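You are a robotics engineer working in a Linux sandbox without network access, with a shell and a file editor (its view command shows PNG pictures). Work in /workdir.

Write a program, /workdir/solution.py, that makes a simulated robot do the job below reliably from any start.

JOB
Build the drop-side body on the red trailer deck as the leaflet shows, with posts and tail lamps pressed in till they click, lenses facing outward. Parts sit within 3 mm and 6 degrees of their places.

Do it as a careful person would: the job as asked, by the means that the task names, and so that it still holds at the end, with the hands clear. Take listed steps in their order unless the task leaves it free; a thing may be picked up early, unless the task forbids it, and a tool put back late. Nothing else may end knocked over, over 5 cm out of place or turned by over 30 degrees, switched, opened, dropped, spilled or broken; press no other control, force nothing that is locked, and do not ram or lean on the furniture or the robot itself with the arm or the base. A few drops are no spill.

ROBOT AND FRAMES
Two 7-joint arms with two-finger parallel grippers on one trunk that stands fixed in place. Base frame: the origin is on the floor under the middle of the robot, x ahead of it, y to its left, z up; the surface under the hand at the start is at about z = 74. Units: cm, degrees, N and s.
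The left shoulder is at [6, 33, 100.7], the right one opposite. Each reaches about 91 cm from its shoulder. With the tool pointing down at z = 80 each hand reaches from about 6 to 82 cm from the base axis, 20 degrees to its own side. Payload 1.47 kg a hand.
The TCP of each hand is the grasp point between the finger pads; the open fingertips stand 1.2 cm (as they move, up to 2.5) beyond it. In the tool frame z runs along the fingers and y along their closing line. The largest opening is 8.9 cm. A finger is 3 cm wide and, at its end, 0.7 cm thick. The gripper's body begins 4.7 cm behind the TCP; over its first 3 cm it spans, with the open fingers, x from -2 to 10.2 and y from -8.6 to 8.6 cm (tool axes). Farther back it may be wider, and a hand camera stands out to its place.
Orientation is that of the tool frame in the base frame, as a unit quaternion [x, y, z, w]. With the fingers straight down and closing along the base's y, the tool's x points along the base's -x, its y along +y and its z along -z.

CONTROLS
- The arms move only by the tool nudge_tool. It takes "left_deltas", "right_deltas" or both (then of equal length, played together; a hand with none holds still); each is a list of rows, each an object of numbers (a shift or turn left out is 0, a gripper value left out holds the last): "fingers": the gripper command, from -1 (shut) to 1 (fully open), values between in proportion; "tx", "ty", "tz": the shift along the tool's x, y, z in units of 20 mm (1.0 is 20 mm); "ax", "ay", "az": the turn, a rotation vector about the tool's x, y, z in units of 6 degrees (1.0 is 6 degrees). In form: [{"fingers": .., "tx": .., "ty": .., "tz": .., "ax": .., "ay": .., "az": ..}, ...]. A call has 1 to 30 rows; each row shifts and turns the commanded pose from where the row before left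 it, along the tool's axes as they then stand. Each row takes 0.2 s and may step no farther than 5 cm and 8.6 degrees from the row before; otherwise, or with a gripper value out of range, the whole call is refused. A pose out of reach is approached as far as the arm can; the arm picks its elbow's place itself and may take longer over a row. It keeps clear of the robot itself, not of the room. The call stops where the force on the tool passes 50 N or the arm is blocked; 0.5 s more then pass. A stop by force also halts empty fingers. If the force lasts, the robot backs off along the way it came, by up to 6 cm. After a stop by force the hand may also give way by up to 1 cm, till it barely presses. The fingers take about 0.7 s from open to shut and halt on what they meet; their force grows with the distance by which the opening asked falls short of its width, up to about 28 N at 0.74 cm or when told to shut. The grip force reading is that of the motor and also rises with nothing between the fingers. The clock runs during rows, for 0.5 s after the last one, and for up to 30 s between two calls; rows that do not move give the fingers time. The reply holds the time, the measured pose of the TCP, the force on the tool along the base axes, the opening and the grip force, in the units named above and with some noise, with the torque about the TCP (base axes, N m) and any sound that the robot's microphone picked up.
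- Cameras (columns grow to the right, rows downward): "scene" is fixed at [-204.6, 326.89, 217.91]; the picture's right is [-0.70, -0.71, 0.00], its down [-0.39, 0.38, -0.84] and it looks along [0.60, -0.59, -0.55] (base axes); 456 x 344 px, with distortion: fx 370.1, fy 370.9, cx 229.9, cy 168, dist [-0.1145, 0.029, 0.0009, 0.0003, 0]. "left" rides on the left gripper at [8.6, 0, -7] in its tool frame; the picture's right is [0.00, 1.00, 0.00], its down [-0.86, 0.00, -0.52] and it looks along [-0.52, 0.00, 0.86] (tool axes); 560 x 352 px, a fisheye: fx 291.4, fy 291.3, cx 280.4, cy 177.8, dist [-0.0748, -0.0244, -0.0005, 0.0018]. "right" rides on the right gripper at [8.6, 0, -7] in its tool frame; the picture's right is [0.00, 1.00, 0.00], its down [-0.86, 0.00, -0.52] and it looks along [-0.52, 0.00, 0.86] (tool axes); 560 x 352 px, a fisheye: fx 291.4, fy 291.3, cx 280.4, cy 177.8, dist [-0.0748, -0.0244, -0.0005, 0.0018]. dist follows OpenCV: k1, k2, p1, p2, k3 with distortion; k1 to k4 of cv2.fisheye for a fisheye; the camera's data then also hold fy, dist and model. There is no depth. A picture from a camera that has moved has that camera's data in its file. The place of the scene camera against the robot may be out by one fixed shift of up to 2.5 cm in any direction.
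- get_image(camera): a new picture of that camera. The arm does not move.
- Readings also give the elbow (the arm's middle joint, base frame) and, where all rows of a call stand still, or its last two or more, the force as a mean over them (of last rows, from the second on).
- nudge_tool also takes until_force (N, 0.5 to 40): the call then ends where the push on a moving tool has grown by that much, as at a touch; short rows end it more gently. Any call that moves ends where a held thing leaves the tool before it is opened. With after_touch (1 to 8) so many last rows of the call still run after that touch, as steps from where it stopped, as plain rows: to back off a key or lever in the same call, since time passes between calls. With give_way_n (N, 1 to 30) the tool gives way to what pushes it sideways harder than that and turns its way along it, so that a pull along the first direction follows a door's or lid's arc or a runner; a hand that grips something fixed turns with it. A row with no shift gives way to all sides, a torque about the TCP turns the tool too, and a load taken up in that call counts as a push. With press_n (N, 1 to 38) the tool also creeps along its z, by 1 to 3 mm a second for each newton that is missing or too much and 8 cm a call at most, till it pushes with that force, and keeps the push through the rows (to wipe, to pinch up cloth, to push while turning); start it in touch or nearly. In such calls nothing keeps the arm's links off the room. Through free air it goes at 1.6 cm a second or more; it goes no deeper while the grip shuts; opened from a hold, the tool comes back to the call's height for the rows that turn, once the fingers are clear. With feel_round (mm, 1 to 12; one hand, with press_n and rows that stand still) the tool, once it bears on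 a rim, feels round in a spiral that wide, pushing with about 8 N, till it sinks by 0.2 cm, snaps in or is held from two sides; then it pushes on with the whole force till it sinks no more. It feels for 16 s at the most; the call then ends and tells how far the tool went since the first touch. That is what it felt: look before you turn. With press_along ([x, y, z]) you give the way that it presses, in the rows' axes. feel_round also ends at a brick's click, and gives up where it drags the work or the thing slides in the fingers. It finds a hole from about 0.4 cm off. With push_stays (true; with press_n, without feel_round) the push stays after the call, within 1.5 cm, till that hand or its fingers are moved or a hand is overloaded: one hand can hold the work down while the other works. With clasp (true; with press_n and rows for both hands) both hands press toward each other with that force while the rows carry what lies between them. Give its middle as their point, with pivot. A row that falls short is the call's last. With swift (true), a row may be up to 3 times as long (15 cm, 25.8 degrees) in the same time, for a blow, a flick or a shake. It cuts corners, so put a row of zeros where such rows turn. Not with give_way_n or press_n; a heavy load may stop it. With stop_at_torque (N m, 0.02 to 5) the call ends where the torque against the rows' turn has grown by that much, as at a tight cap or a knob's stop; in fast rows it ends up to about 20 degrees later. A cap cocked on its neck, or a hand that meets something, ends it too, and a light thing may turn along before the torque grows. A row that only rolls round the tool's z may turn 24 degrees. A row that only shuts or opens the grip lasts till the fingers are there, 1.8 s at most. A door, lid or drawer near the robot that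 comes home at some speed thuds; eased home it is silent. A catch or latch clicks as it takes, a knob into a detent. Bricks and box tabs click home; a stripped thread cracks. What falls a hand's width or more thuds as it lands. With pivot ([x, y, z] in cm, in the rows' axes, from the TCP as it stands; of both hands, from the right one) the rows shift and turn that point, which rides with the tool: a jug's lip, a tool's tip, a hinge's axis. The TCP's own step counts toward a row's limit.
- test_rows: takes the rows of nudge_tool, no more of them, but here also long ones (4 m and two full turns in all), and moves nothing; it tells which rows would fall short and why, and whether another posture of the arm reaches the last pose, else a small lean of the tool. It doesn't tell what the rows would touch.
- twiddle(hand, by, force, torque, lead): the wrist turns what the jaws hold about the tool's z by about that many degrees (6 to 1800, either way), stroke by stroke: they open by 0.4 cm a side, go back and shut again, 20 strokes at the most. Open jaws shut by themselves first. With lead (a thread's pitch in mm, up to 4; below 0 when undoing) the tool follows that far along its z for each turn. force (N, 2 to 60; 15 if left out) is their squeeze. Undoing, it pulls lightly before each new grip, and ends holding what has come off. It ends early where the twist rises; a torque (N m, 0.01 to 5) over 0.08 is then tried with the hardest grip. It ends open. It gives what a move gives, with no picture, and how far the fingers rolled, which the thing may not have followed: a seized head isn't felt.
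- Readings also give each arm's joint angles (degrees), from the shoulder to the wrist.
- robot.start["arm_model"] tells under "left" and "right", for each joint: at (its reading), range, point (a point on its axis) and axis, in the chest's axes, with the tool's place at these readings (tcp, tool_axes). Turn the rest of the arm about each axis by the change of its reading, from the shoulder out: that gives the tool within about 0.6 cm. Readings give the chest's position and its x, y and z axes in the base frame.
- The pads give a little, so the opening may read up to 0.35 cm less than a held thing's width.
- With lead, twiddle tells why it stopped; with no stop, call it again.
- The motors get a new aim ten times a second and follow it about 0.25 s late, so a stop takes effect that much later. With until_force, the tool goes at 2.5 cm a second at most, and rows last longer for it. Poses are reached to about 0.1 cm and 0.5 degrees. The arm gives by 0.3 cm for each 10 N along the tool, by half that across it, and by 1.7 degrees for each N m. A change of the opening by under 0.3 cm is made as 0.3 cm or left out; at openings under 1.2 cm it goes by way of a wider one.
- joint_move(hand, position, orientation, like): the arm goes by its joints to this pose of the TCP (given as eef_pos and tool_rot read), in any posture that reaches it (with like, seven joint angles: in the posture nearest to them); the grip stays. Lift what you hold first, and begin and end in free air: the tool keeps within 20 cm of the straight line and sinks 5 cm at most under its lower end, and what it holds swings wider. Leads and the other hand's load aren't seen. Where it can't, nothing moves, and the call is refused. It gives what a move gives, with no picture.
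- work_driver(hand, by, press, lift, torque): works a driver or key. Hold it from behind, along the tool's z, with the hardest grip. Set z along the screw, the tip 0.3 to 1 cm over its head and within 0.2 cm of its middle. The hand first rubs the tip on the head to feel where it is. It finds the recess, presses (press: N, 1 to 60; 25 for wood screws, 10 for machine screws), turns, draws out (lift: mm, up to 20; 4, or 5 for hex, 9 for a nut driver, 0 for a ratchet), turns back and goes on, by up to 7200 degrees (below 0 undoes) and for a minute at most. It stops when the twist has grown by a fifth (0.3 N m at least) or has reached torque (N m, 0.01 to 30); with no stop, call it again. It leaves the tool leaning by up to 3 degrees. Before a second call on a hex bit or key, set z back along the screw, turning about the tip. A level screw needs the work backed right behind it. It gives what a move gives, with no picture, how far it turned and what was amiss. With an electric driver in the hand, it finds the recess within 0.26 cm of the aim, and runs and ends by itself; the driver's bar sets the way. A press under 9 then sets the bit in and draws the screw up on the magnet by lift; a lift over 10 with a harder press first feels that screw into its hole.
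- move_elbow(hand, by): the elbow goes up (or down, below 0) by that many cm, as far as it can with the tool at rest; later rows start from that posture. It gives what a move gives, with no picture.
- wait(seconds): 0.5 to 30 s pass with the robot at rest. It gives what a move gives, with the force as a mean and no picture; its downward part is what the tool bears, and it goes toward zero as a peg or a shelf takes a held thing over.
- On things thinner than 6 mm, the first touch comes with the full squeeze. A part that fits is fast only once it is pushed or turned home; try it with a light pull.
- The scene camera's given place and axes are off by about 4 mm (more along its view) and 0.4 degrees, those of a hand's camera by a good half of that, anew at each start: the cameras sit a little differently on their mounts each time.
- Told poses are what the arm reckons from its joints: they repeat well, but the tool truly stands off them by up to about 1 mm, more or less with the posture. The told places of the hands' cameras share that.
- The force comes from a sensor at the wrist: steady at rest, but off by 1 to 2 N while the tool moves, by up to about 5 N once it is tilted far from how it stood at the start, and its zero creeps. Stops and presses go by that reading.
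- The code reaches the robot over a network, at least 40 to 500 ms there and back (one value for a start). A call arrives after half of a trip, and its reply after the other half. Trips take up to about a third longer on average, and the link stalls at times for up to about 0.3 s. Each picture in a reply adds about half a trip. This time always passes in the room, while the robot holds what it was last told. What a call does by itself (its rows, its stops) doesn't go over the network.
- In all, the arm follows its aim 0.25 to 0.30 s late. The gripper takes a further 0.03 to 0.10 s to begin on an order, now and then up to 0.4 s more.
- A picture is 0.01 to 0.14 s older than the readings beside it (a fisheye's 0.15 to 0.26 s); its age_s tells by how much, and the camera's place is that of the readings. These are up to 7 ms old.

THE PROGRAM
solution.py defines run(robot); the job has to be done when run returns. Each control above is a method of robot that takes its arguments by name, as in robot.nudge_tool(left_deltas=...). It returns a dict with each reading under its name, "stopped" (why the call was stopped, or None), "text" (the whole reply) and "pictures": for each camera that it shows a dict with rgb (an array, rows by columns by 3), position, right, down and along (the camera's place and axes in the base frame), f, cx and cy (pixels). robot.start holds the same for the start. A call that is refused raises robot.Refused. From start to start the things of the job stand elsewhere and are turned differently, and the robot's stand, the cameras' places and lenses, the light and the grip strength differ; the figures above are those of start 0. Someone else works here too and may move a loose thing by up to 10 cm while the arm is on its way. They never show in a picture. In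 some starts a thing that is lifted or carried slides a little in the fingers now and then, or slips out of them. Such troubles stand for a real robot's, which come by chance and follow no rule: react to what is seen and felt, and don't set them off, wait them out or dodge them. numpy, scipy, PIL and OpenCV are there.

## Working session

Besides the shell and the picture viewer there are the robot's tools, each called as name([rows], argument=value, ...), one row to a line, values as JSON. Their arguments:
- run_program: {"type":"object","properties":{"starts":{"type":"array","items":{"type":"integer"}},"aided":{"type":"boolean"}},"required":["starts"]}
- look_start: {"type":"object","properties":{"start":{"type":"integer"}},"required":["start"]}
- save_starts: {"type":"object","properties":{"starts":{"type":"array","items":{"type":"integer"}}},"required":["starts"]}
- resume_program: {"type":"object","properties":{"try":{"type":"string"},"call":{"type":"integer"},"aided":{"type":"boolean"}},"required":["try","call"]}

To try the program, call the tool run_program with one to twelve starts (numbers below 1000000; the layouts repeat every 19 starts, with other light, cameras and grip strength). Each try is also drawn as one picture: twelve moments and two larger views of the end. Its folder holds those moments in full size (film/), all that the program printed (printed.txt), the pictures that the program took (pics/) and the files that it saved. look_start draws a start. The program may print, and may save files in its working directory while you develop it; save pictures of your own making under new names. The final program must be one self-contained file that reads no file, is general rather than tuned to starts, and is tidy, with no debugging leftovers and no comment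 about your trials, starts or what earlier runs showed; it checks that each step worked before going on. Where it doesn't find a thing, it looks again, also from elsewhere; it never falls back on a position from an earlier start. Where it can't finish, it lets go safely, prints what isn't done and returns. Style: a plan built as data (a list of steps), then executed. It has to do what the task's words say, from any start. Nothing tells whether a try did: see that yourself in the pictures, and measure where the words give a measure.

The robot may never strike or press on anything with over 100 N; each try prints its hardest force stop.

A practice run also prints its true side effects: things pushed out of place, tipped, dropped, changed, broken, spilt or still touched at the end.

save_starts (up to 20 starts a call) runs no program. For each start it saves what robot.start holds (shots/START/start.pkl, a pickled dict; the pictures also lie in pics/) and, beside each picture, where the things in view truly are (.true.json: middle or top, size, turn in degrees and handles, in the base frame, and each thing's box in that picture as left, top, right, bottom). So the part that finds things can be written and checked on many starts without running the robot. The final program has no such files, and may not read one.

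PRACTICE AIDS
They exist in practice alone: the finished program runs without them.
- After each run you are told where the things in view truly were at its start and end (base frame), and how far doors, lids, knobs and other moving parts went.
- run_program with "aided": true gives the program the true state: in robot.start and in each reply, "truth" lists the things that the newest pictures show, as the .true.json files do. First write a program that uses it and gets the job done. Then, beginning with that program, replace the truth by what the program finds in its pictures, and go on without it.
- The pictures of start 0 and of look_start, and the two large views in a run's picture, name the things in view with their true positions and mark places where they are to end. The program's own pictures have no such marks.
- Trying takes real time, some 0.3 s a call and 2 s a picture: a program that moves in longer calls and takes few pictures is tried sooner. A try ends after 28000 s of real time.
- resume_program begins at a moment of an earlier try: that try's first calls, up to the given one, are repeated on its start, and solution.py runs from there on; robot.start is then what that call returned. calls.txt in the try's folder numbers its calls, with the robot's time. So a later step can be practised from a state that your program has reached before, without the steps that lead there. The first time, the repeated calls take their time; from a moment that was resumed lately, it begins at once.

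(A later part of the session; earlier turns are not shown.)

run_program(starts=[116,117,118,119,120,121])

```text
start 116: the program ran to its end; ended at 1386 s after 647 calls; force stops 0; side effects: none; picture: runs/044_start116/film.png
truly, at the start (base frame, cm): trailer deck middle [48.4, -2.0, 76.3], turned 153.0 degrees; side panel middle [64.3, 37.7, 77.1], turned -95.0 degrees; side panel middle [67.5, 37.5, 77.1], turned -95.0 degrees; side panel middle [70.8, 37.2, 77.1], turned -95.0 degrees; side panel middle [74.1, 36.9, 77.1], turned -95.0 degrees; striped tailgate middle [77.4, 36.7, 77.1], turned -95.0 degrees; headboard middle [80.7, 36.4, 78.2], turned -95.0 degrees; roof bow middle [39.6, -34.2, 79.0], turned -94.0 degrees; roof bow middle [43.6, -34.4, 79.0], turned -94.0 degrees; roof bow middle [47.6, -34.7, 79.0], turned -94.0 degrees; ridge pole middle [77.3, -2.0, 77.4], turned -93.0 degrees; model toolbox middle [46.5, 33.9, 75.5], turned 178.0 degrees; model fire extinguisher middle [62.7, 20.1, 76.1], turned 91.0 degrees; body post middle [73.5, -33.5, 78.5], turned -117.0 degrees; body post middle [77.8, -35.7, 78.5], turned -117.0 degrees; body post middle [71.3, -37.8, 78.5], turned -117.0 degrees
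truly, at the end (base frame, cm): trailer deck middle [48.4, -2.0, 76.3], turned 153.0 degrees; side panel middle [58.8, 1.7, 80.9], turned 153.0 degrees; side panel middle [51.4, -12.6, 80.9], turned -27.0 degrees; side panel middle [44.6, 9.1, 80.9], turned -27.0 degrees; side panel middle [37.2, -5.2, 80.9], turned -27.0 degrees; striped tailgate middle [33.7, 5.6, 80.9], turned -117.0 degrees; headboard middle [62.1, -9.0, 82.0], turned -117.0 degrees; roof bow middle [62.2, -9.1, 87.8], turned -117.0 degrees; roof bow middle [48.0, -1.7, 87.8], turned -118.0 degrees; roof bow middle [44.5, -46.9, 75.0], turned -76.0 degrees; ridge pole middle [77.3, -2.0, 77.4], turned -93.0 degrees; model toolbox middle [66.8, -8.7, 79.3], turned 153.0 degrees; model fire extinguisher middle [63.7, -15.0, 79.9], turned -7.0 degrees; body post middle [44.3, -8.8, 81.1], turned 153.0 degrees; body post middle [30.1, -1.5, 81.1], turned -118.0 degrees; body post middle [58.5, -16.2, 81.1], turned 62.0 degrees
Trying again: the side panel is not in its place
Trying again: the side panel is not in its place
Trying again: the side panel is not in its place
Trying again: the side panel is not in its place
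Trying again: the headboard is not in its place
Trying again: the panel comb does not budge
Trying again: the roof bow slipped out of the fingers
Stopped: no hand can bring a roof bow to its place.
Not done: 1 x roof bow.
Not done: 1 x ridge pole.

start 117: the program ran to its end; ended at 1671 s after 727 calls; force stops 0; side effects: none; picture: runs/044_start117/film.png
truly, at the start (base frame, cm): trailer deck middle [44.8, -4.8, 76.3], turned 88.0 degrees; side panel middle [59.8, 20.6, 77.1], turned -91.0 degrees; side panel middle [63.1, 20.5, 77.1], turned -91.0 degrees; side panel middle [66.4, 20.4, 77.1], turned -91.0 degrees; side panel middle [69.7, 20.4, 77.1], turned -91.0 degrees; striped tailgate middle [73.0, 20.3, 77.1], turned -91.0 degrees; headboard middle [76.3, 20.2, 78.2], turned -91.0 degrees; roof bow middle [48.6, -45.3, 79.0], turned -69.0 degrees; roof bow middle [52.3, -43.8, 79.0], turned -69.0 degrees; roof bow middle [56.0, -42.3, 79.0], turned -69.0 degrees; ridge pole middle [74.5, -10.6, 77.4], turned -94.0 degrees; model toolbox middle [53.8, 32.2, 75.5], turned -103.0 degrees; model fire extinguisher middle [67.1, 37.3, 76.1], turned -157.0 degrees; body post middle [74.6, -34.6, 78.5], turned -119.0 degrees; body post middle [78.8, -37.0, 78.5], turned -119.0 degrees; body post middle [72.2, -38.9, 78.5], turned -119.0 degrees
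truly, at the end (base frame, cm): trailer deck middle [44.7, -4.8, 76.3], turned 87.0 degrees; side panel middle [52.4, -12.7, 80.9], turned 87.0 degrees; side panel middle [36.4, -11.9, 80.9], turned -93.0 degrees; side panel middle [53.1, 3.3, 80.9], turned -93.0 degrees; side panel middle [37.2, 4.0, 80.9], turned 87.0 degrees; striped tailgate middle [73.0, 20.3, 77.1], turned -91.0 degrees; roof bow middle [48.6, -45.3, 79.0], turned -69.0 degrees; roof bow middle [52.3, -43.8, 79.0], turned -69.0 degrees; roof bow middle [56.0, -42.3, 79.0], turned -69.0 degrees; model toolbox middle [46.4, -24.4, 79.3], turned -93.0 degrees; model fire extinguisher middle [39.4, -24.1, 79.9], turned -129.0 degrees; body post middle [53.5, 11.3, 81.1], turned -93.0 degrees; body post middle [36.0, -19.9, 81.1], turned 178.0 degrees; body post middle [52.7, -4.7, 81.1], turned 177.0 degrees; body post middle [37.5, 12.0, 81.1], turned 177.0 degrees; body post middle [52.0, -20.7, 81.1], turned -92.0 degrees
Trying again: the side panel is not in its place
Trying again: the side panel is not in its place
Trying again: the side panel is not in its place
Trying again: the side panel is not in its place
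Trying again: the side panel is not in its place
Trying again: the side panel is not in its place
Trying again: the side panel is not in its place
Trying again: the side panel is not in its place
Trying again: the side panel is not in its place
Trying again: the side panel is not in its place
Trying again: the side panel is not in its place
Trying again: the side panel is not in its place
Trying again: the side panel is not in its place
Trying again: the side panel is not in its place
Stopped: the side panel is not in its place.
Not done: 1 x side panel.
Not done: 1 x tailgate.
Not done: 1 x headboard.
Not done: 3 x roof bow.
Not done: 1 x ridge pole.

start 118: the program ran to its end; ended at 1139 s after 532 calls; force stops 0; side effects: none; picture: runs/044_start118/film.png
truly, at the start (base frame, cm): trailer deck middle [62.8, -0.1, 76.3], turned -91.0 degrees; side panel middle [69.2, 38.5, 77.1], turned -117.0 degrees; side panel middle [72.1, 37.0, 77.1], turned -117.0 degrees; side panel middle [75.0, 35.5, 77.1], turned -117.0 degrees; side panel middle [78.0, 34.0, 77.1], turned -117.0 degrees; striped tailgate middle [80.9, 32.5, 77.1], turned -117.0 degrees; headboard middle [83.8, 31.0, 78.2], turned -117.0 degrees; roof bow middle [46.4, -34.2, 79.0], turned -96.0 degrees; roof bow middle [50.4, -34.6, 79.0], turned -96.0 degrees; roof bow middle [54.3, -35.1, 79.0], turned -96.0 degrees; ridge pole middle [77.7, -7.0, 77.4], turned -91.0 degrees; model toolbox middle [47.9, 22.5, 75.5], turned 21.0 degrees; model fire extinguisher middle [67.2, 48.0, 76.1], turned 35.0 degrees; body post middle [70.5, -33.9, 78.5], turned -84.0 degrees; body post middle [75.3, -33.3, 78.5], turned -84.0 degrees; body post middle [71.1, -38.6, 78.5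], turned -84.0 degrees
truly, at the end (base frame, cm): trailer deck middle [62.8, -0.1, 76.3], turned -90.0 degrees; side panel middle [54.8, 7.4, 80.9], turned -91.0 degrees; side panel middle [72.1, 37.0, 77.1], turned -117.0 degrees; side panel middle [75.0, 35.5, 77.1], turned -117.0 degrees; side panel middle [78.0, 34.0, 77.1], turned -117.0 degrees; striped tailgate middle [80.9, 32.5, 77.1], turned -117.0 degrees; headboard middle [83.8, 31.0, 78.2], turned -117.0 degrees; roof bow middle [46.4, -34.2, 79.0], turned -96.0 degrees; roof bow middle [50.4, -34.6, 79.0], turned -96.0 degrees; roof bow middle [54.3, -35.1, 79.0], turned -96.0 degrees; ridge pole middle [77.7, -7.0, 77.4], turned -91.0 degrees; model toolbox middle [60.5, 19.4, 79.3], turned -90.0 degrees; model fire extinguisher middle [67.5, 19.3, 79.9], turned 65.0 degrees; body post middle [54.8, -0.5, 81.1], turned -91.0 degrees; body post middle [54.9, 15.5, 81.1], turned 0.0 degrees; body post middle [54.6, -16.5, 81.1], turned -91.0 degrees
Trying again: the side panel is not in its place
Trying again: the side panel is not in its place
Trying again: the side panel is not in its place
Trying again: the side panel was not in its place
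Trying again: the side panel is not in its place
Trying again: the side panel is not in its place
Trying again: the side panel is not in its place
Trying again: the side panel was not in its place
Trying again: the side panel lies otherwise than it seemed
Trying again: the side panel is not in its place
Trying again: the side panel was not in its place
Trying again: the side panel is not in its place
Stopped: the side panel is not in its place.
Not done: 4 x side panel.
Not done: 1 x tailgate.
Not done: 1 x headboard.
Not done: 3 x roof bow.
Not done: 1 x ridge pole.

start 119: the program ran to its end; ended at 1631 s after 704 calls; force stops 0; side effects: none; picture: runs/044_start119/film.png
truly, at the start (base frame, cm): trailer deck middle [44.6, -22.2, 76.3], turned -2.0 degrees; side panel middle [67.0, 20.8, 77.1], turned -107.0 degrees; side panel middle [70.2, 19.9, 77.1], turned -107.0 degrees; side panel middle [73.4, 18.9, 77.1], turned -107.0 degrees; side panel middle [76.5, 18.0, 77.1], turned -107.0 degrees; striped tailgate middle [79.7, 17.1, 77.1], turned -107.0 degrees; headboard middle [82.9, 16.1, 78.2], turned -107.0 degrees; roof bow middle [42.9, -46.9, 79.0], turned -91.0 degrees; roof bow middle [46.9, -47.0, 79.0], turned -91.0 degrees; roof bow middle [50.9, -47.1, 79.0], turned -91.0 degrees; ridge pole middle [75.4, -18.0, 77.4], turned -90.0 degrees; model toolbox middle [67.4, -6.1, 75.5], turned -162.0 degrees; model fire extinguisher middle [57.3, 23.7, 76.1], turned -2.0 degrees; body post middle [68.4, -41.1, 78.5], turned -99.0 degrees; body post middle [73.1, -41.8, 78.5], turned -99.0 degrees; body post middle [67.6, -45.8, 78.5], turned -99.0 degrees
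truly, at the end (base frame, cm): trailer deck middle [44.6, -22.3, 76.3], turned -2.0 degrees; side panel middle [37.4, -14.0, 80.9], turned -2.0 degrees; side panel middle [70.2, 19.9, 77.1], turned -107.0 degrees; side panel middle [73.4, 18.9, 77.1], turned -107.0 degrees; side panel middle [76.5, 18.0, 77.1], turned -107.0 degrees; striped tailgate middle [79.7, 17.1, 77.1], turned -107.0 degrees; headboard middle [82.9, 16.1, 78.2], turned -107.0 degrees; roof bow middle [42.9, -46.9, 79.0], turned -91.0 degrees; roof bow middle [46.9, -47.0, 79.0], turned -91.0 degrees; roof bow middle [50.9, -47.1, 79.0], turned -91.0 degrees; ridge pole middle [75.4, -18.0, 77.4], turned -90.0 degrees; model toolbox middle [24.9, -24.0, 79.3], turned 178.0 degrees; model fire extinguisher middle [25.3, -17.0, 79.9], turned -34.0 degrees; body post middle [60.8, -30.9, 81.1], turned 88.0 degrees; body post middle [28.8, -29.7, 81.1], turned 178.0 degrees; body post middle [45.4, -14.3, 81.1], turned 87.0 degrees
Trying again: the fingers missed the toolbox
Trying again: the toolbox was not where it had been
Trying again: the side panel is not in its place
Trying again: the side panel is not in its place
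Trying again: the side panel is not in its place
Trying again: the side panel is not in its place
Trying again: the side panel is not in its place
Trying again: the side panel is not in its place
Trying again: the side panel is not in its place
Trying again: the side panel is not in its place
Trying again: the side panel is not in its place
Trying again: the side panel is not in its place
Trying again: the side panel is not in its place
Trying again: the side panel is not in its place
Stopped: the side panel is not in its place.
Not done: 4 x side panel.
Not done: 1 x tailgate.
Not done: 1 x headboard.
Not done: 3 x roof bow.
Not done: 1 x ridge pole.

start 120: the program ran to its end; ended at 1043 s after 489 calls; force stops 0; side effects: none; picture: runs/044_start120/film.png
truly, at the start (base frame, cm): trailer deck middle [64.7, -1.1, 76.3], turned -96.0 degrees; side panel middle [66.2, 33.0, 77.1], turned -95.0 degrees; side panel middle [69.5, 32.7, 77.1], turned -95.0 degrees; side panel middle [72.8, 32.4, 77.1], turned -95.0 degrees; side panel middle [76.1, 32.1, 77.1], turned -95.0 degrees; striped tailgate middle [79.4, 31.8, 77.1], turned -95.0 degrees; headboard middle [82.6, 31.5, 78.2], turned -95.0 degrees; roof bow middle [51.6, -37.9, 79.0], turned -89.0 degrees; roof bow middle [55.6, -37.8, 79.0], turned -89.0 degrees; roof bow middle [59.6, -37.7, 79.0], turned -89.0 degrees; ridge pole middle [79.1, 2.5, 77.4], turned -90.0 degrees; model toolbox middle [48.5, 30.0, 75.5], turned -148.0 degrees; model fire extinguisher middle [59.0, 41.5, 76.1], turned 138.0 degrees; body post middle [72.5, -35.8, 78.5], turned -80.0 degrees; body post middle [77.2, -35.0, 78.5], turned -80.0 degrees; body post middle [73.4, -40.6, 78.5], turned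 -80.0 degrees
truly, at the end (base frame, cm): trailer deck middle [64.7, -1.1, 76.3], turned -96.0 degrees; side panel middle [57.5, 7.1, 80.9], turned 85.0 degrees; side panel middle [72.8, 32.4, 77.1], turned -95.0 degrees; side panel middle [76.1, 32.1, 77.1], turned -95.0 degrees; striped tailgate middle [79.4, 31.8, 77.1], turned -95.0 degrees; headboard middle [82.6, 31.5, 78.2], turned -95.0 degrees; roof bow middle [51.6, -37.9, 79.0], turned -89.0 degrees; roof bow middle [55.6, -37.8, 79.0], turned -89.0 degrees; roof bow middle [59.6, -37.7, 79.0], turned -89.0 degrees; ridge pole middle [79.1, 2.5, 77.4], turned -90.0 degrees; model toolbox middle [64.2, 18.5, 79.3], turned 85.0 degrees; model fire extinguisher middle [71.2, 17.9, 79.9], turned 99.0 degrees; body post middle [56.7, -0.8, 81.1], turned -96.0 degrees; body post middle [71.1, -18.3, 81.1], turned -6.0 degrees; body post middle [55.2, -16.8, 81.1], turned -96.0 degrees; body post middle [72.6, -2.4, 81.1], turned -96.0 degrees
Trying again: the side panel is not in its place
Trying again: the side panel was not in its place
Trying again: the side panel is not in its place
Trying again: the side panel is not in its place
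Trying again: the side panel is not in its place
Trying again: the side panel was not in its place
Trying again: the side panel is not in its place
Trying again: the side panel is not in its place
Trying again: the side panel is not in its place
Trying again: there is no clear way for the right hand
Trying again: there is no clear way for the right hand
Trying again: there is no clear way for the right hand
Stopped: there is no clear way for the right hand.
Not done: 4 x side panel.
Not done: 1 x tailgate.
Not done: 1 x headboard.
Not done: 3 x roof bow.
Not done: 1 x ridge pole.

start 121: the program ran to its end; ended at 3742 s after 1664 calls; force stops 0; side effects: none; picture: runs/044_start121/film.png
truly, at the start (base frame, cm): trailer deck middle [46.0, -5.8, 76.3], turned -176.0 degrees; side panel middle [60.6, 28.2, 77.1], turned -92.0 degrees; side panel middle [63.9, 28.1, 77.1], turned -92.0 degrees; side panel middle [67.2, 28.0, 77.1], turned -92.0 degrees; side panel middle [70.5, 27.9, 77.1], turned -92.0 degrees; striped tailgate middle [73.8, 27.8, 77.1], turned -92.0 degrees; headboard middle [77.1, 27.7, 78.2], turned -92.0 degrees; roof bow middle [42.1, -40.4, 79.0], turned -91.0 degrees; roof bow middle [46.1, -40.5, 79.0], turned -91.0 degrees; roof bow middle [50.1, -40.6, 79.0], turned -91.0 degrees; ridge pole middle [73.2, -10.2, 77.4], turned -95.0 degrees; model toolbox middle [55.2, 44.5, 75.5], turned -143.0 degrees; model fire extinguisher middle [78.6, 15.2, 76.1], turned -33.0 degrees; body post middle [68.8, -40.1, 78.5], turned -68.0 degrees; body post middle [73.3, -38.3, 78.5], turned -68.0 degrees; body post middle [72.5, -49.0, 78.5], turned -68.0 degrees
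truly, at the end (base frame, cm): trailer deck middle [46.0, -5.7, 76.3], turned -177.0 degrees; side panel middle [37.1, 1.8, 80.9], turned -176.0 degrees; side panel middle [52.9, 2.8, 80.9], turned -177.0 degrees; side panel middle [54.0, -13.2, 80.9], turned 3.0 degrees; side panel middle [38.0, -14.2, 80.9], turned 3.0 degrees; striped tailgate middle [73.8, 29.3, 77.1], turned -93.0 degrees; headboard middle [77.1, 29.1, 78.2], turned -93.0 degrees; roof bow middle [42.1, -40.4, 79.0], turned -91.0 degrees; roof bow middle [46.1, -40.5, 79.0], turned -91.0 degrees; roof bow middle [50.1, -40.6, 79.0], turned -91.0 degrees; ridge pole middle [73.2, -10.2, 77.4], turned -95.0 degrees; model toolbox middle [65.3, -2.0, 79.3], turned 3.0 degrees; model fire extinguisher middle [65.7, -9.0, 79.9], turned -112.0 degrees; body post middle [61.0, 3.2, 81.1], turned -87.0 degrees; body post middle [46.0, -13.7, 81.1], turned -87.0 degrees; body post middle [61.9, -12.7, 81.1], turned 3.0 degrees
Trying again: the fire extinguisher slipped out of the fingers
Trying again: the toolbox had to be pulled into the open
Trying again: the side panel is not in its place
Trying again: the side panel is not in its place
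Trying again: the side panel is not in its place
Trying again: the side panel is not in its place
Trying again: the side panel is not in its place
Trying again: the side panel is not in its place
Trying again: the side panel is not in its place
Trying again: the side panel is not in its place
Trying again: the side panel is not in its place
Trying again: the side panel is not in its place
Trying again: the side panel is not in its place
Trying again: the side panel is not in its place
Trying again: the side panel is not in its place
Trying again: the side panel is not in its place
Trying again: the side panel is not in its place
Trying again: the side panel is not in its place
Trying again: the side panel is not in its place
Trying again: the side panel is not in its place
Trying again: the side panel is not in its place
Trying again: the side panel is not in its place
Trying again: the side panel is not in its place
Trying again: the side panel is not in its place
Trying again: the side panel is not in its place
Trying again: the side panel is not in its place
Trying again: the side panel is not in its place
Trying again: the side panel is not in its place
Trying again: the side panel is not in its place
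Trying again: the side panel is not in its place
Trying again: the side panel is not in its place
Trying again: the side panel is not in its place
Trying again: the side panel is not in its place
Trying again: the side panel is not in its place
Trying again: the side panel is not in its place
Trying again: the side panel is not in its place
Trying again: the side panel is not in its place
Trying again: the side panel is not in its place
Trying again: the side panel is not in its place
Trying again: the side panel is not in its place
Trying again: the side panel is not in its place
Stopped: the side panel is not in its place.
Not done: 1 x side panel.
Not done: 1 x tailgate.
Not done: 1 x headboard.
Not done: 3 x roof bow.
Not done: 1 x ridge pole.
```

```bash
cd /workdir; for s in 116 117 118 119 120 121; do echo == $s; grep -B3 -E "TROUBLE the .* is not in its place|^  misfit" runs/044_start$s/log.txt | grep -E "look|fit (side|tail|head)|misfit|TROUBLE the" | tr '\n' ' ' | sed -E 's/ +/ /g; s/#[0-9]+ look/\n/g' | grep -E "fit (side|tail|head)" | head -7 | cut -c1-130; done
```

```text
== 116
 l 043 fit side panel [-0.00 -0.04 -0.07 -0.93 -0.07 -0.16] 0.77 80 TROUBLE the side panel is not in its place 
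 r 051 fit side panel [0.00 0.03 -0.01 0.86 0.23 0.11] 0.89 95 misfit 0.03 0.9 
 l 055 fit side panel [0.00 -0.11 -0.05 -1.26 0.08 0.05] 0.87 79 TROUBLE the side panel is not in its place 
 r 063 fit side panel [0.00 0.07 -0.05 1.00 0.11 0.15] 0.91 69 misfit 0.09 1.0 
 l 067 fit side panel [0.00 -0.09 -0.06 -1.22 -0.08 -0.15] 0.80 80 TROUBLE the side panel is not in its place 
 r 075 fit side panel [-0.00 0.09 -0.05 1.14 -0.13 0.01] 0.92 89 misfit 0.10 1.1 
 l 079 fit side panel [-0.00 -0.11 -0.05 -1.28 -0.03 0.12] 0.86 81 TROUBLE the side panel is not in its place 
== 117
 l 045 fit side panel [-0.01 0.07 -0.04 1.00 0.21 -0.03] 0.91 79 misfit 0.08 1.0 
 l 048 fit side panel [0.00 0.09 -0.03 1.22 0.17 -0.07] 0.84 78 TROUBLE the side panel is not in its place 
 r 056 fit side panel [0.00 0.09 -0.07 1.19 -0.04 -0.10] 0.90 80 misfit 0.11 1.2 
 l 060 fit side panel [-0.00 0.07 0.01 0.57 0.05 -0.14] 0.88 81 TROUBLE the side panel is not in its place 
 l 068 fit side panel [0.00 0.07 0.01 0.77 0.15 -0.06] 0.86 81 misfit 0.07 0.8 
 l 072 fit side panel [-0.00 0.07 -0.03 1.01 0.02 0.24] 0.86 81 TROUBLE the side panel is not in its place 
 l 080 fit side panel [-0.00 0.05 -0.04 0.92 -0.05 0.01] 0.82 81 TROUBLE the side panel is not in its place 
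== 118
 l 045 fit side panel [0.00 -0.08 -0.05 -0.80 -0.08 0.10] 0.79 80 TROUBLE the side panel is not in its place 
 l 053 fit side panel [0.00 -0.10 -0.03 -0.94 -0.18 -0.28] 0.82 80 TROUBLE the side panel is not in its place 
 l 061 fit side panel [-0.00 -0.12 -0.04 -1.28 0.00 -0.11] 0.83 81 TROUBLE the side panel is not in its place 
 l 074 fit side panel [0.00 -0.15 -0.04 -1.40 0.00 -0.06] 0.85 80 TROUBLE the side panel is not in its place 
 l 082 fit side panel [-0.00 -0.13 -0.03 -1.43 0.02 0.05] 0.86 81 TROUBLE the side panel is not in its place 
 l 090 fit side panel [-0.00 -0.15 -0.02 -1.60 0.01 0.14] 0.87 80 TROUBLE the side panel is not in its place 
 l 109 fit side panel [-0.00 -0.15 -0.03 -1.35 0.10 0.04] 0.83 80 TROUBLE the side panel is not in its place 
== 119
 l 057 fit side panel [-0.00 0.06 -0.06 0.92 -0.12 -0.17] 0.76 80 TROUBLE the side panel is not in its place 
 l 066 fit side panel [0.00 0.12 -0.04 1.33 -0.02 -0.03] 0.78 80 TROUBLE the side panel is not in its place 
 l 075 fit side panel [-0.00 0.08 -0.05 1.01 0.02 -0.09] 0.75 80 TROUBLE the side panel is not in its place 
 l 084 fit side panel [0.00 0.09 -0.06 1.15 -0.08 -0.16] 0.79 80 TROUBLE the side panel is not in its place 
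 l 093 fit side panel [-0.00 -0.03 -0.05 -0.08 0.06 -0.07] 0.56 80 TROUBLE the side panel is not in its place 
 l 102 fit side panel [0.00 0.03 -0.03 0.26 0.06 -0.06] 0.70 80 TROUBLE the side panel is not in its place 
 l 111 fit side panel [0.00 0.08 -0.06 1.07 -0.04 0.16] 0.77 80 TROUBLE the side panel is not in its place 
== 120
 l 043 fit side panel [-0.00 -0.09 -0.07 -1.37 0.08 0.05] 0.85 87 TROUBLE the side panel is not in its place 
 l 056 fit side panel [0.00 -0.06 -0.04 -0.71 -0.03 -0.46] 0.89 65 TROUBLE the side panel is not in its place 
 l 064 fit side panel [-0.00 -0.12 -0.03 -1.08 -0.03 -0.19] 0.82 87 TROUBLE the side panel is not in its place 
 l 072 fit side panel [0.00 -0.06 -0.03 -0.85 -0.02 -0.04] 0.84 88 TROUBLE the side panel is not in its place 
 l 085 fit side panel [0.00 -0.10 -0.05 -1.19 -0.04 -0.07] 0.83 88 TROUBLE the side panel is not in its place 
 l 093 fit side panel [0.00 -0.09 -0.05 -0.96 -0.08 0.32] 0.88 73 TROUBLE the side panel is not in its place 
 l 101 fit side panel [0.00 -0.09 -0.05 -1.01 0.09 -0.01] 0.82 87 TROUBLE the side panel is not in its place 
== 121
 l 067 fit side panel [0.00 -0.07 -0.09 -1.36 -0.04 0.01] 0.80 81 TROUBLE the side panel is not in its place 
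 l 075 fit side panel [-0.00 -0.13 -0.02 -1.31 0.02 0.07] 0.79 81 TROUBLE the side panel is not in its place 
 l 083 fit side panel [0.00 -0.07 -0.06 -1.06 -0.04 -0.17] 0.75 80 TROUBLE the side panel is not in its place 
 l 091 fit side panel [0.00 -0.10 -0.06 -1.26 0.05 0.07] 0.78 80 TROUBLE the side panel is not in its place 
 l 099 fit side panel [-0.00 -0.10 -0.05 -1.16 0.02 0.13] 0.77 81 TROUBLE the side panel is not in its place 
 l 107 fit side panel [-0.00 -0.08 -0.06 -1.55 -0.14 -0.19] 0.79 81 TROUBLE the side panel is not in its place 
 l 115 fit side panel [0.00 -0.06 -0.08 -1.19 0.01 -0.09] 0.77 81 TROUBLE the side panel is not in its place 
```

```bash
cd /workdir && ls && ls src dev && wc -l src/* && cat build.sh && diff -r dev/src_e36 src
```

```text
__pycache__
build.sh
dev
mont.py
pics
runs
shots
solution.py
src
start0
v
dev:
base0.py
cal19.pkl
cal19b.pkl
cal3.pkl
drop.off
e1.py
e10.py
e11.py
e12.py
e13.py
e14.py
e15.py
e16.py
e17.py
e18.py
e19.py
e2.py
e20.py
e21.py
e22.py
e23.py
e24.py
e25.py
e26.py
e27.py
e28.py
e29.py
e3.py
e30.py
e31.py
e32.py
e33.py
e34.py
e35.py
e36.py
e37.py
ed.py
ex1.py
ex2.py
ex3.py
ex4.py
fing.pkl
kin0.py
knock.off
lg.py
lg.sh
lib.py
lib2.py
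probe1.py
r1.py
r2.py
r3.py
r4.py
r5.py
r6.py
reach.py
resume.txt
rr.sh
src_e31
src_e35
src_e36
t1.py
t10.py
t11.py
t2.py
t3.py
t4.py
t5.py
t6.py
t7.py
t8.py
t9.py
trace.py
u1.py
u2.py
u3.py
u4.py
und.py
w0.pkl
w1.pkl
w10.pkl
w11.pkl
w12.pkl
w13.pkl
w14.pkl
w15.pkl
w16.pkl
w17.pkl
w18.pkl
w2.pkl
w3.pkl
w4.pkl
w5.pkl
w6.pkl
w7.pkl
w8.pkl
w9.pkl
x1.py
x2.py
x3.py
xb.py
y1.py
y10.py
y11.py
y12.py
y13.py
y14.py
y15.py
y16.py
y17.py
y18.py
y19.py
y2.py
y20.py
y21.py
y22.py
y23.py
y24.py
y25.py
y26.py
y27.py
y28.py
y29.py
y3.py
y30.py
y31.py
y32.py
y33.py
y34.py
y35.py
y36.py
y37.py
y38.py
y39.py
y4.py
y40.py
y41.py
y42.py
y43.py
y44.py
y45.py
y46.py
y47.py
y48.py
y49.py
y5.py
y50.py
y51.py
y52.py
y53.py
y54.py
y55.py
y56.py
y57.py
y58.py
y59.py
y6.py
y60.py
y61.pkl
y61.py
y62.py
y63.py
y64.py
y65.py
y66.pkl
y66.py
y67.pkl
y67.py
y68.py
y69.pkl
y69.py
y7.py
y70.py
y71.py
y72.py
y73.py
y74.py
y75.py
y76.py
y8.py
y9.py

src:
10_geometry.py
20_shapes.py
25_kinds.py
30_vision.py
35_search.py
37_calibration.py
40_arms.py
50_bench.py
60_routes.py
62_travel.py
65_scout.py
70_builder.py
   300 src/10_geometry.py
   144 src/20_shapes.py
   220 src/25_kinds.py
   269 src/30_vision.py
   348 src/35_search.py
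    50 src/37_calibration.py
   182 src/40_arms.py
    91 src/50_bench.py
   306 src/60_routes.py
    76 src/62_travel.py
   360 src/65_scout.py
   318 src/70_builder.py
  2664 total
#!/bin/bash
# build.sh [extra dev files...]
cd /workdir; cat src/*.py "$@" > solution.py; python -m py_compile solution.py && wc -l solution.py
diff -r dev/src_e36/25_kinds.py src/25_kinds.py
7a8
> OVERHEAD, SLANTING = (31, 10), (-15, 0)  # the leans at which a hand's camera looks down, or at a flank
59a61
>     check_leans: tuple = ()  # if it is checked from the side once it is fitted: the hand's leans for that view
147c149
<                 slack=(0.16, 3.0), marks=marks)
---
>                 slack=(0.25, 3.0), check_leans=SLANTING, marks=marks)
168c170,171
<     return Kind("ridge pole", pole_shape(), (STEEL,), ((np.eye(4), 180),), twins, holds, 1.1, slack=(0.16, 3.0))
---
>     return Kind("ridge pole", pole_shape(), (STEEL,), ((np.eye(4), 180),), twins, holds, 1.1,
>                 slack=(0.16, 3.0), check_leans=OVERHEAD)
203a207
>     looked_over: bool = False  # whether the whole trailer is inspected after it
214,215c218,219
<     Step(BOW, [shift(x, 0, POST_HEIGHT) @ turn(z=90) for x in (-16, 0, 16)]),
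<     Step(POLE, [shift(z=POST_HEIGHT + CRADLE_HEIGHT + 0.45)]),
---
>     Step(BOW, [shift(x, 0, POST_HEIGHT) @ turn(z=90) for x in (-16, 0, 16)], looked_over=True),
>     Step(POLE, [shift(z=POST_HEIGHT + CRADLE_HEIGHT + 0.45)], looked_over=True),
diff -r dev/src_e36/65_scout.py src/65_scout.py
68c68
<     def side_view(self, arm, part, leans=(31, 10)):
---
>     def side_view(self, arm, part, leans=OVERHEAD):
76a77,83
>     def checking_view(self, arm, part):
>         """A view of a part that the hand has just let go of: from the side, if it needs that and the hand can."""
>         if part.kind.check_leans:
>             with suppress(Trouble):
>                 return self.side_view(arm, part, part.kind.check_leans)
>         return arm.look()
> 
199c206
<                 views.append(self.side_view(self.scout_for(thing.centre), thing, (-15, 0)))
---
>                 views.append(self.side_view(self.scout_for(thing.centre), thing, SLANTING))
217,219c224,227
<             along = cap_offset(fit.T, *sight)
<             if abs(along) > 0.45:
<                 fit = fit_shape(shape, fit.T @ shift(along), freedom, [sight], reaches, pivot)
---
>             for _ in range(2):
>                 along = cap_offset(fit.T, *sight)
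>                 if abs(along) > 0.45:
>                     fit = fit_shape(shape, fit.T @ shift(along), freedom, [sight], reaches, pivot)
301a310
>                 swings = np.arange(-35, 36, 55 / part.kind.shape.radius)
303c312
<                          for x, z in ((0, 0), (-0.8, 0.6), (0.8, 0.6)) for swing in range(-35, 36, 7)]
---
>                          for x in (-1, 0, 1) for z in (-2.4, -1.6, -0.8, 0, 0.8) for swing in swings]
320c329
<         if not self.is_there(view, part, fit, 0.35):
---
>         if not self.is_there(view, part, fit, 0.45):
diff -r dev/src_e36/70_builder.py src/70_builder.py
141c141,142
<             loosely_known = part.kind is POLE or (part.kind.is_long and part.socket is None)
---
>             from_holder = part.socket is not None and part.socket[0] is not deck
>             loosely_known = part.kind is POLE or (part.kind.is_long and not from_holder)
205c206
<             view = self.scout.side_view(arm, part) if part.kind is POLE else arm.look()
---
>             view = self.scout.checking_view(arm, part)
277c278
<         """Fits the parts of a step.  After a mishap and at the end, it also puts back what has come loose."""
---
>         """Fits the parts of a step.  After a mishap, or if the plan says so, it puts back what has come loose."""
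283c284
<             if part.strayed or step is PLAN[-1]:
---
>             if part.strayed or (step.looked_over and not self.open_seats(step)):
```

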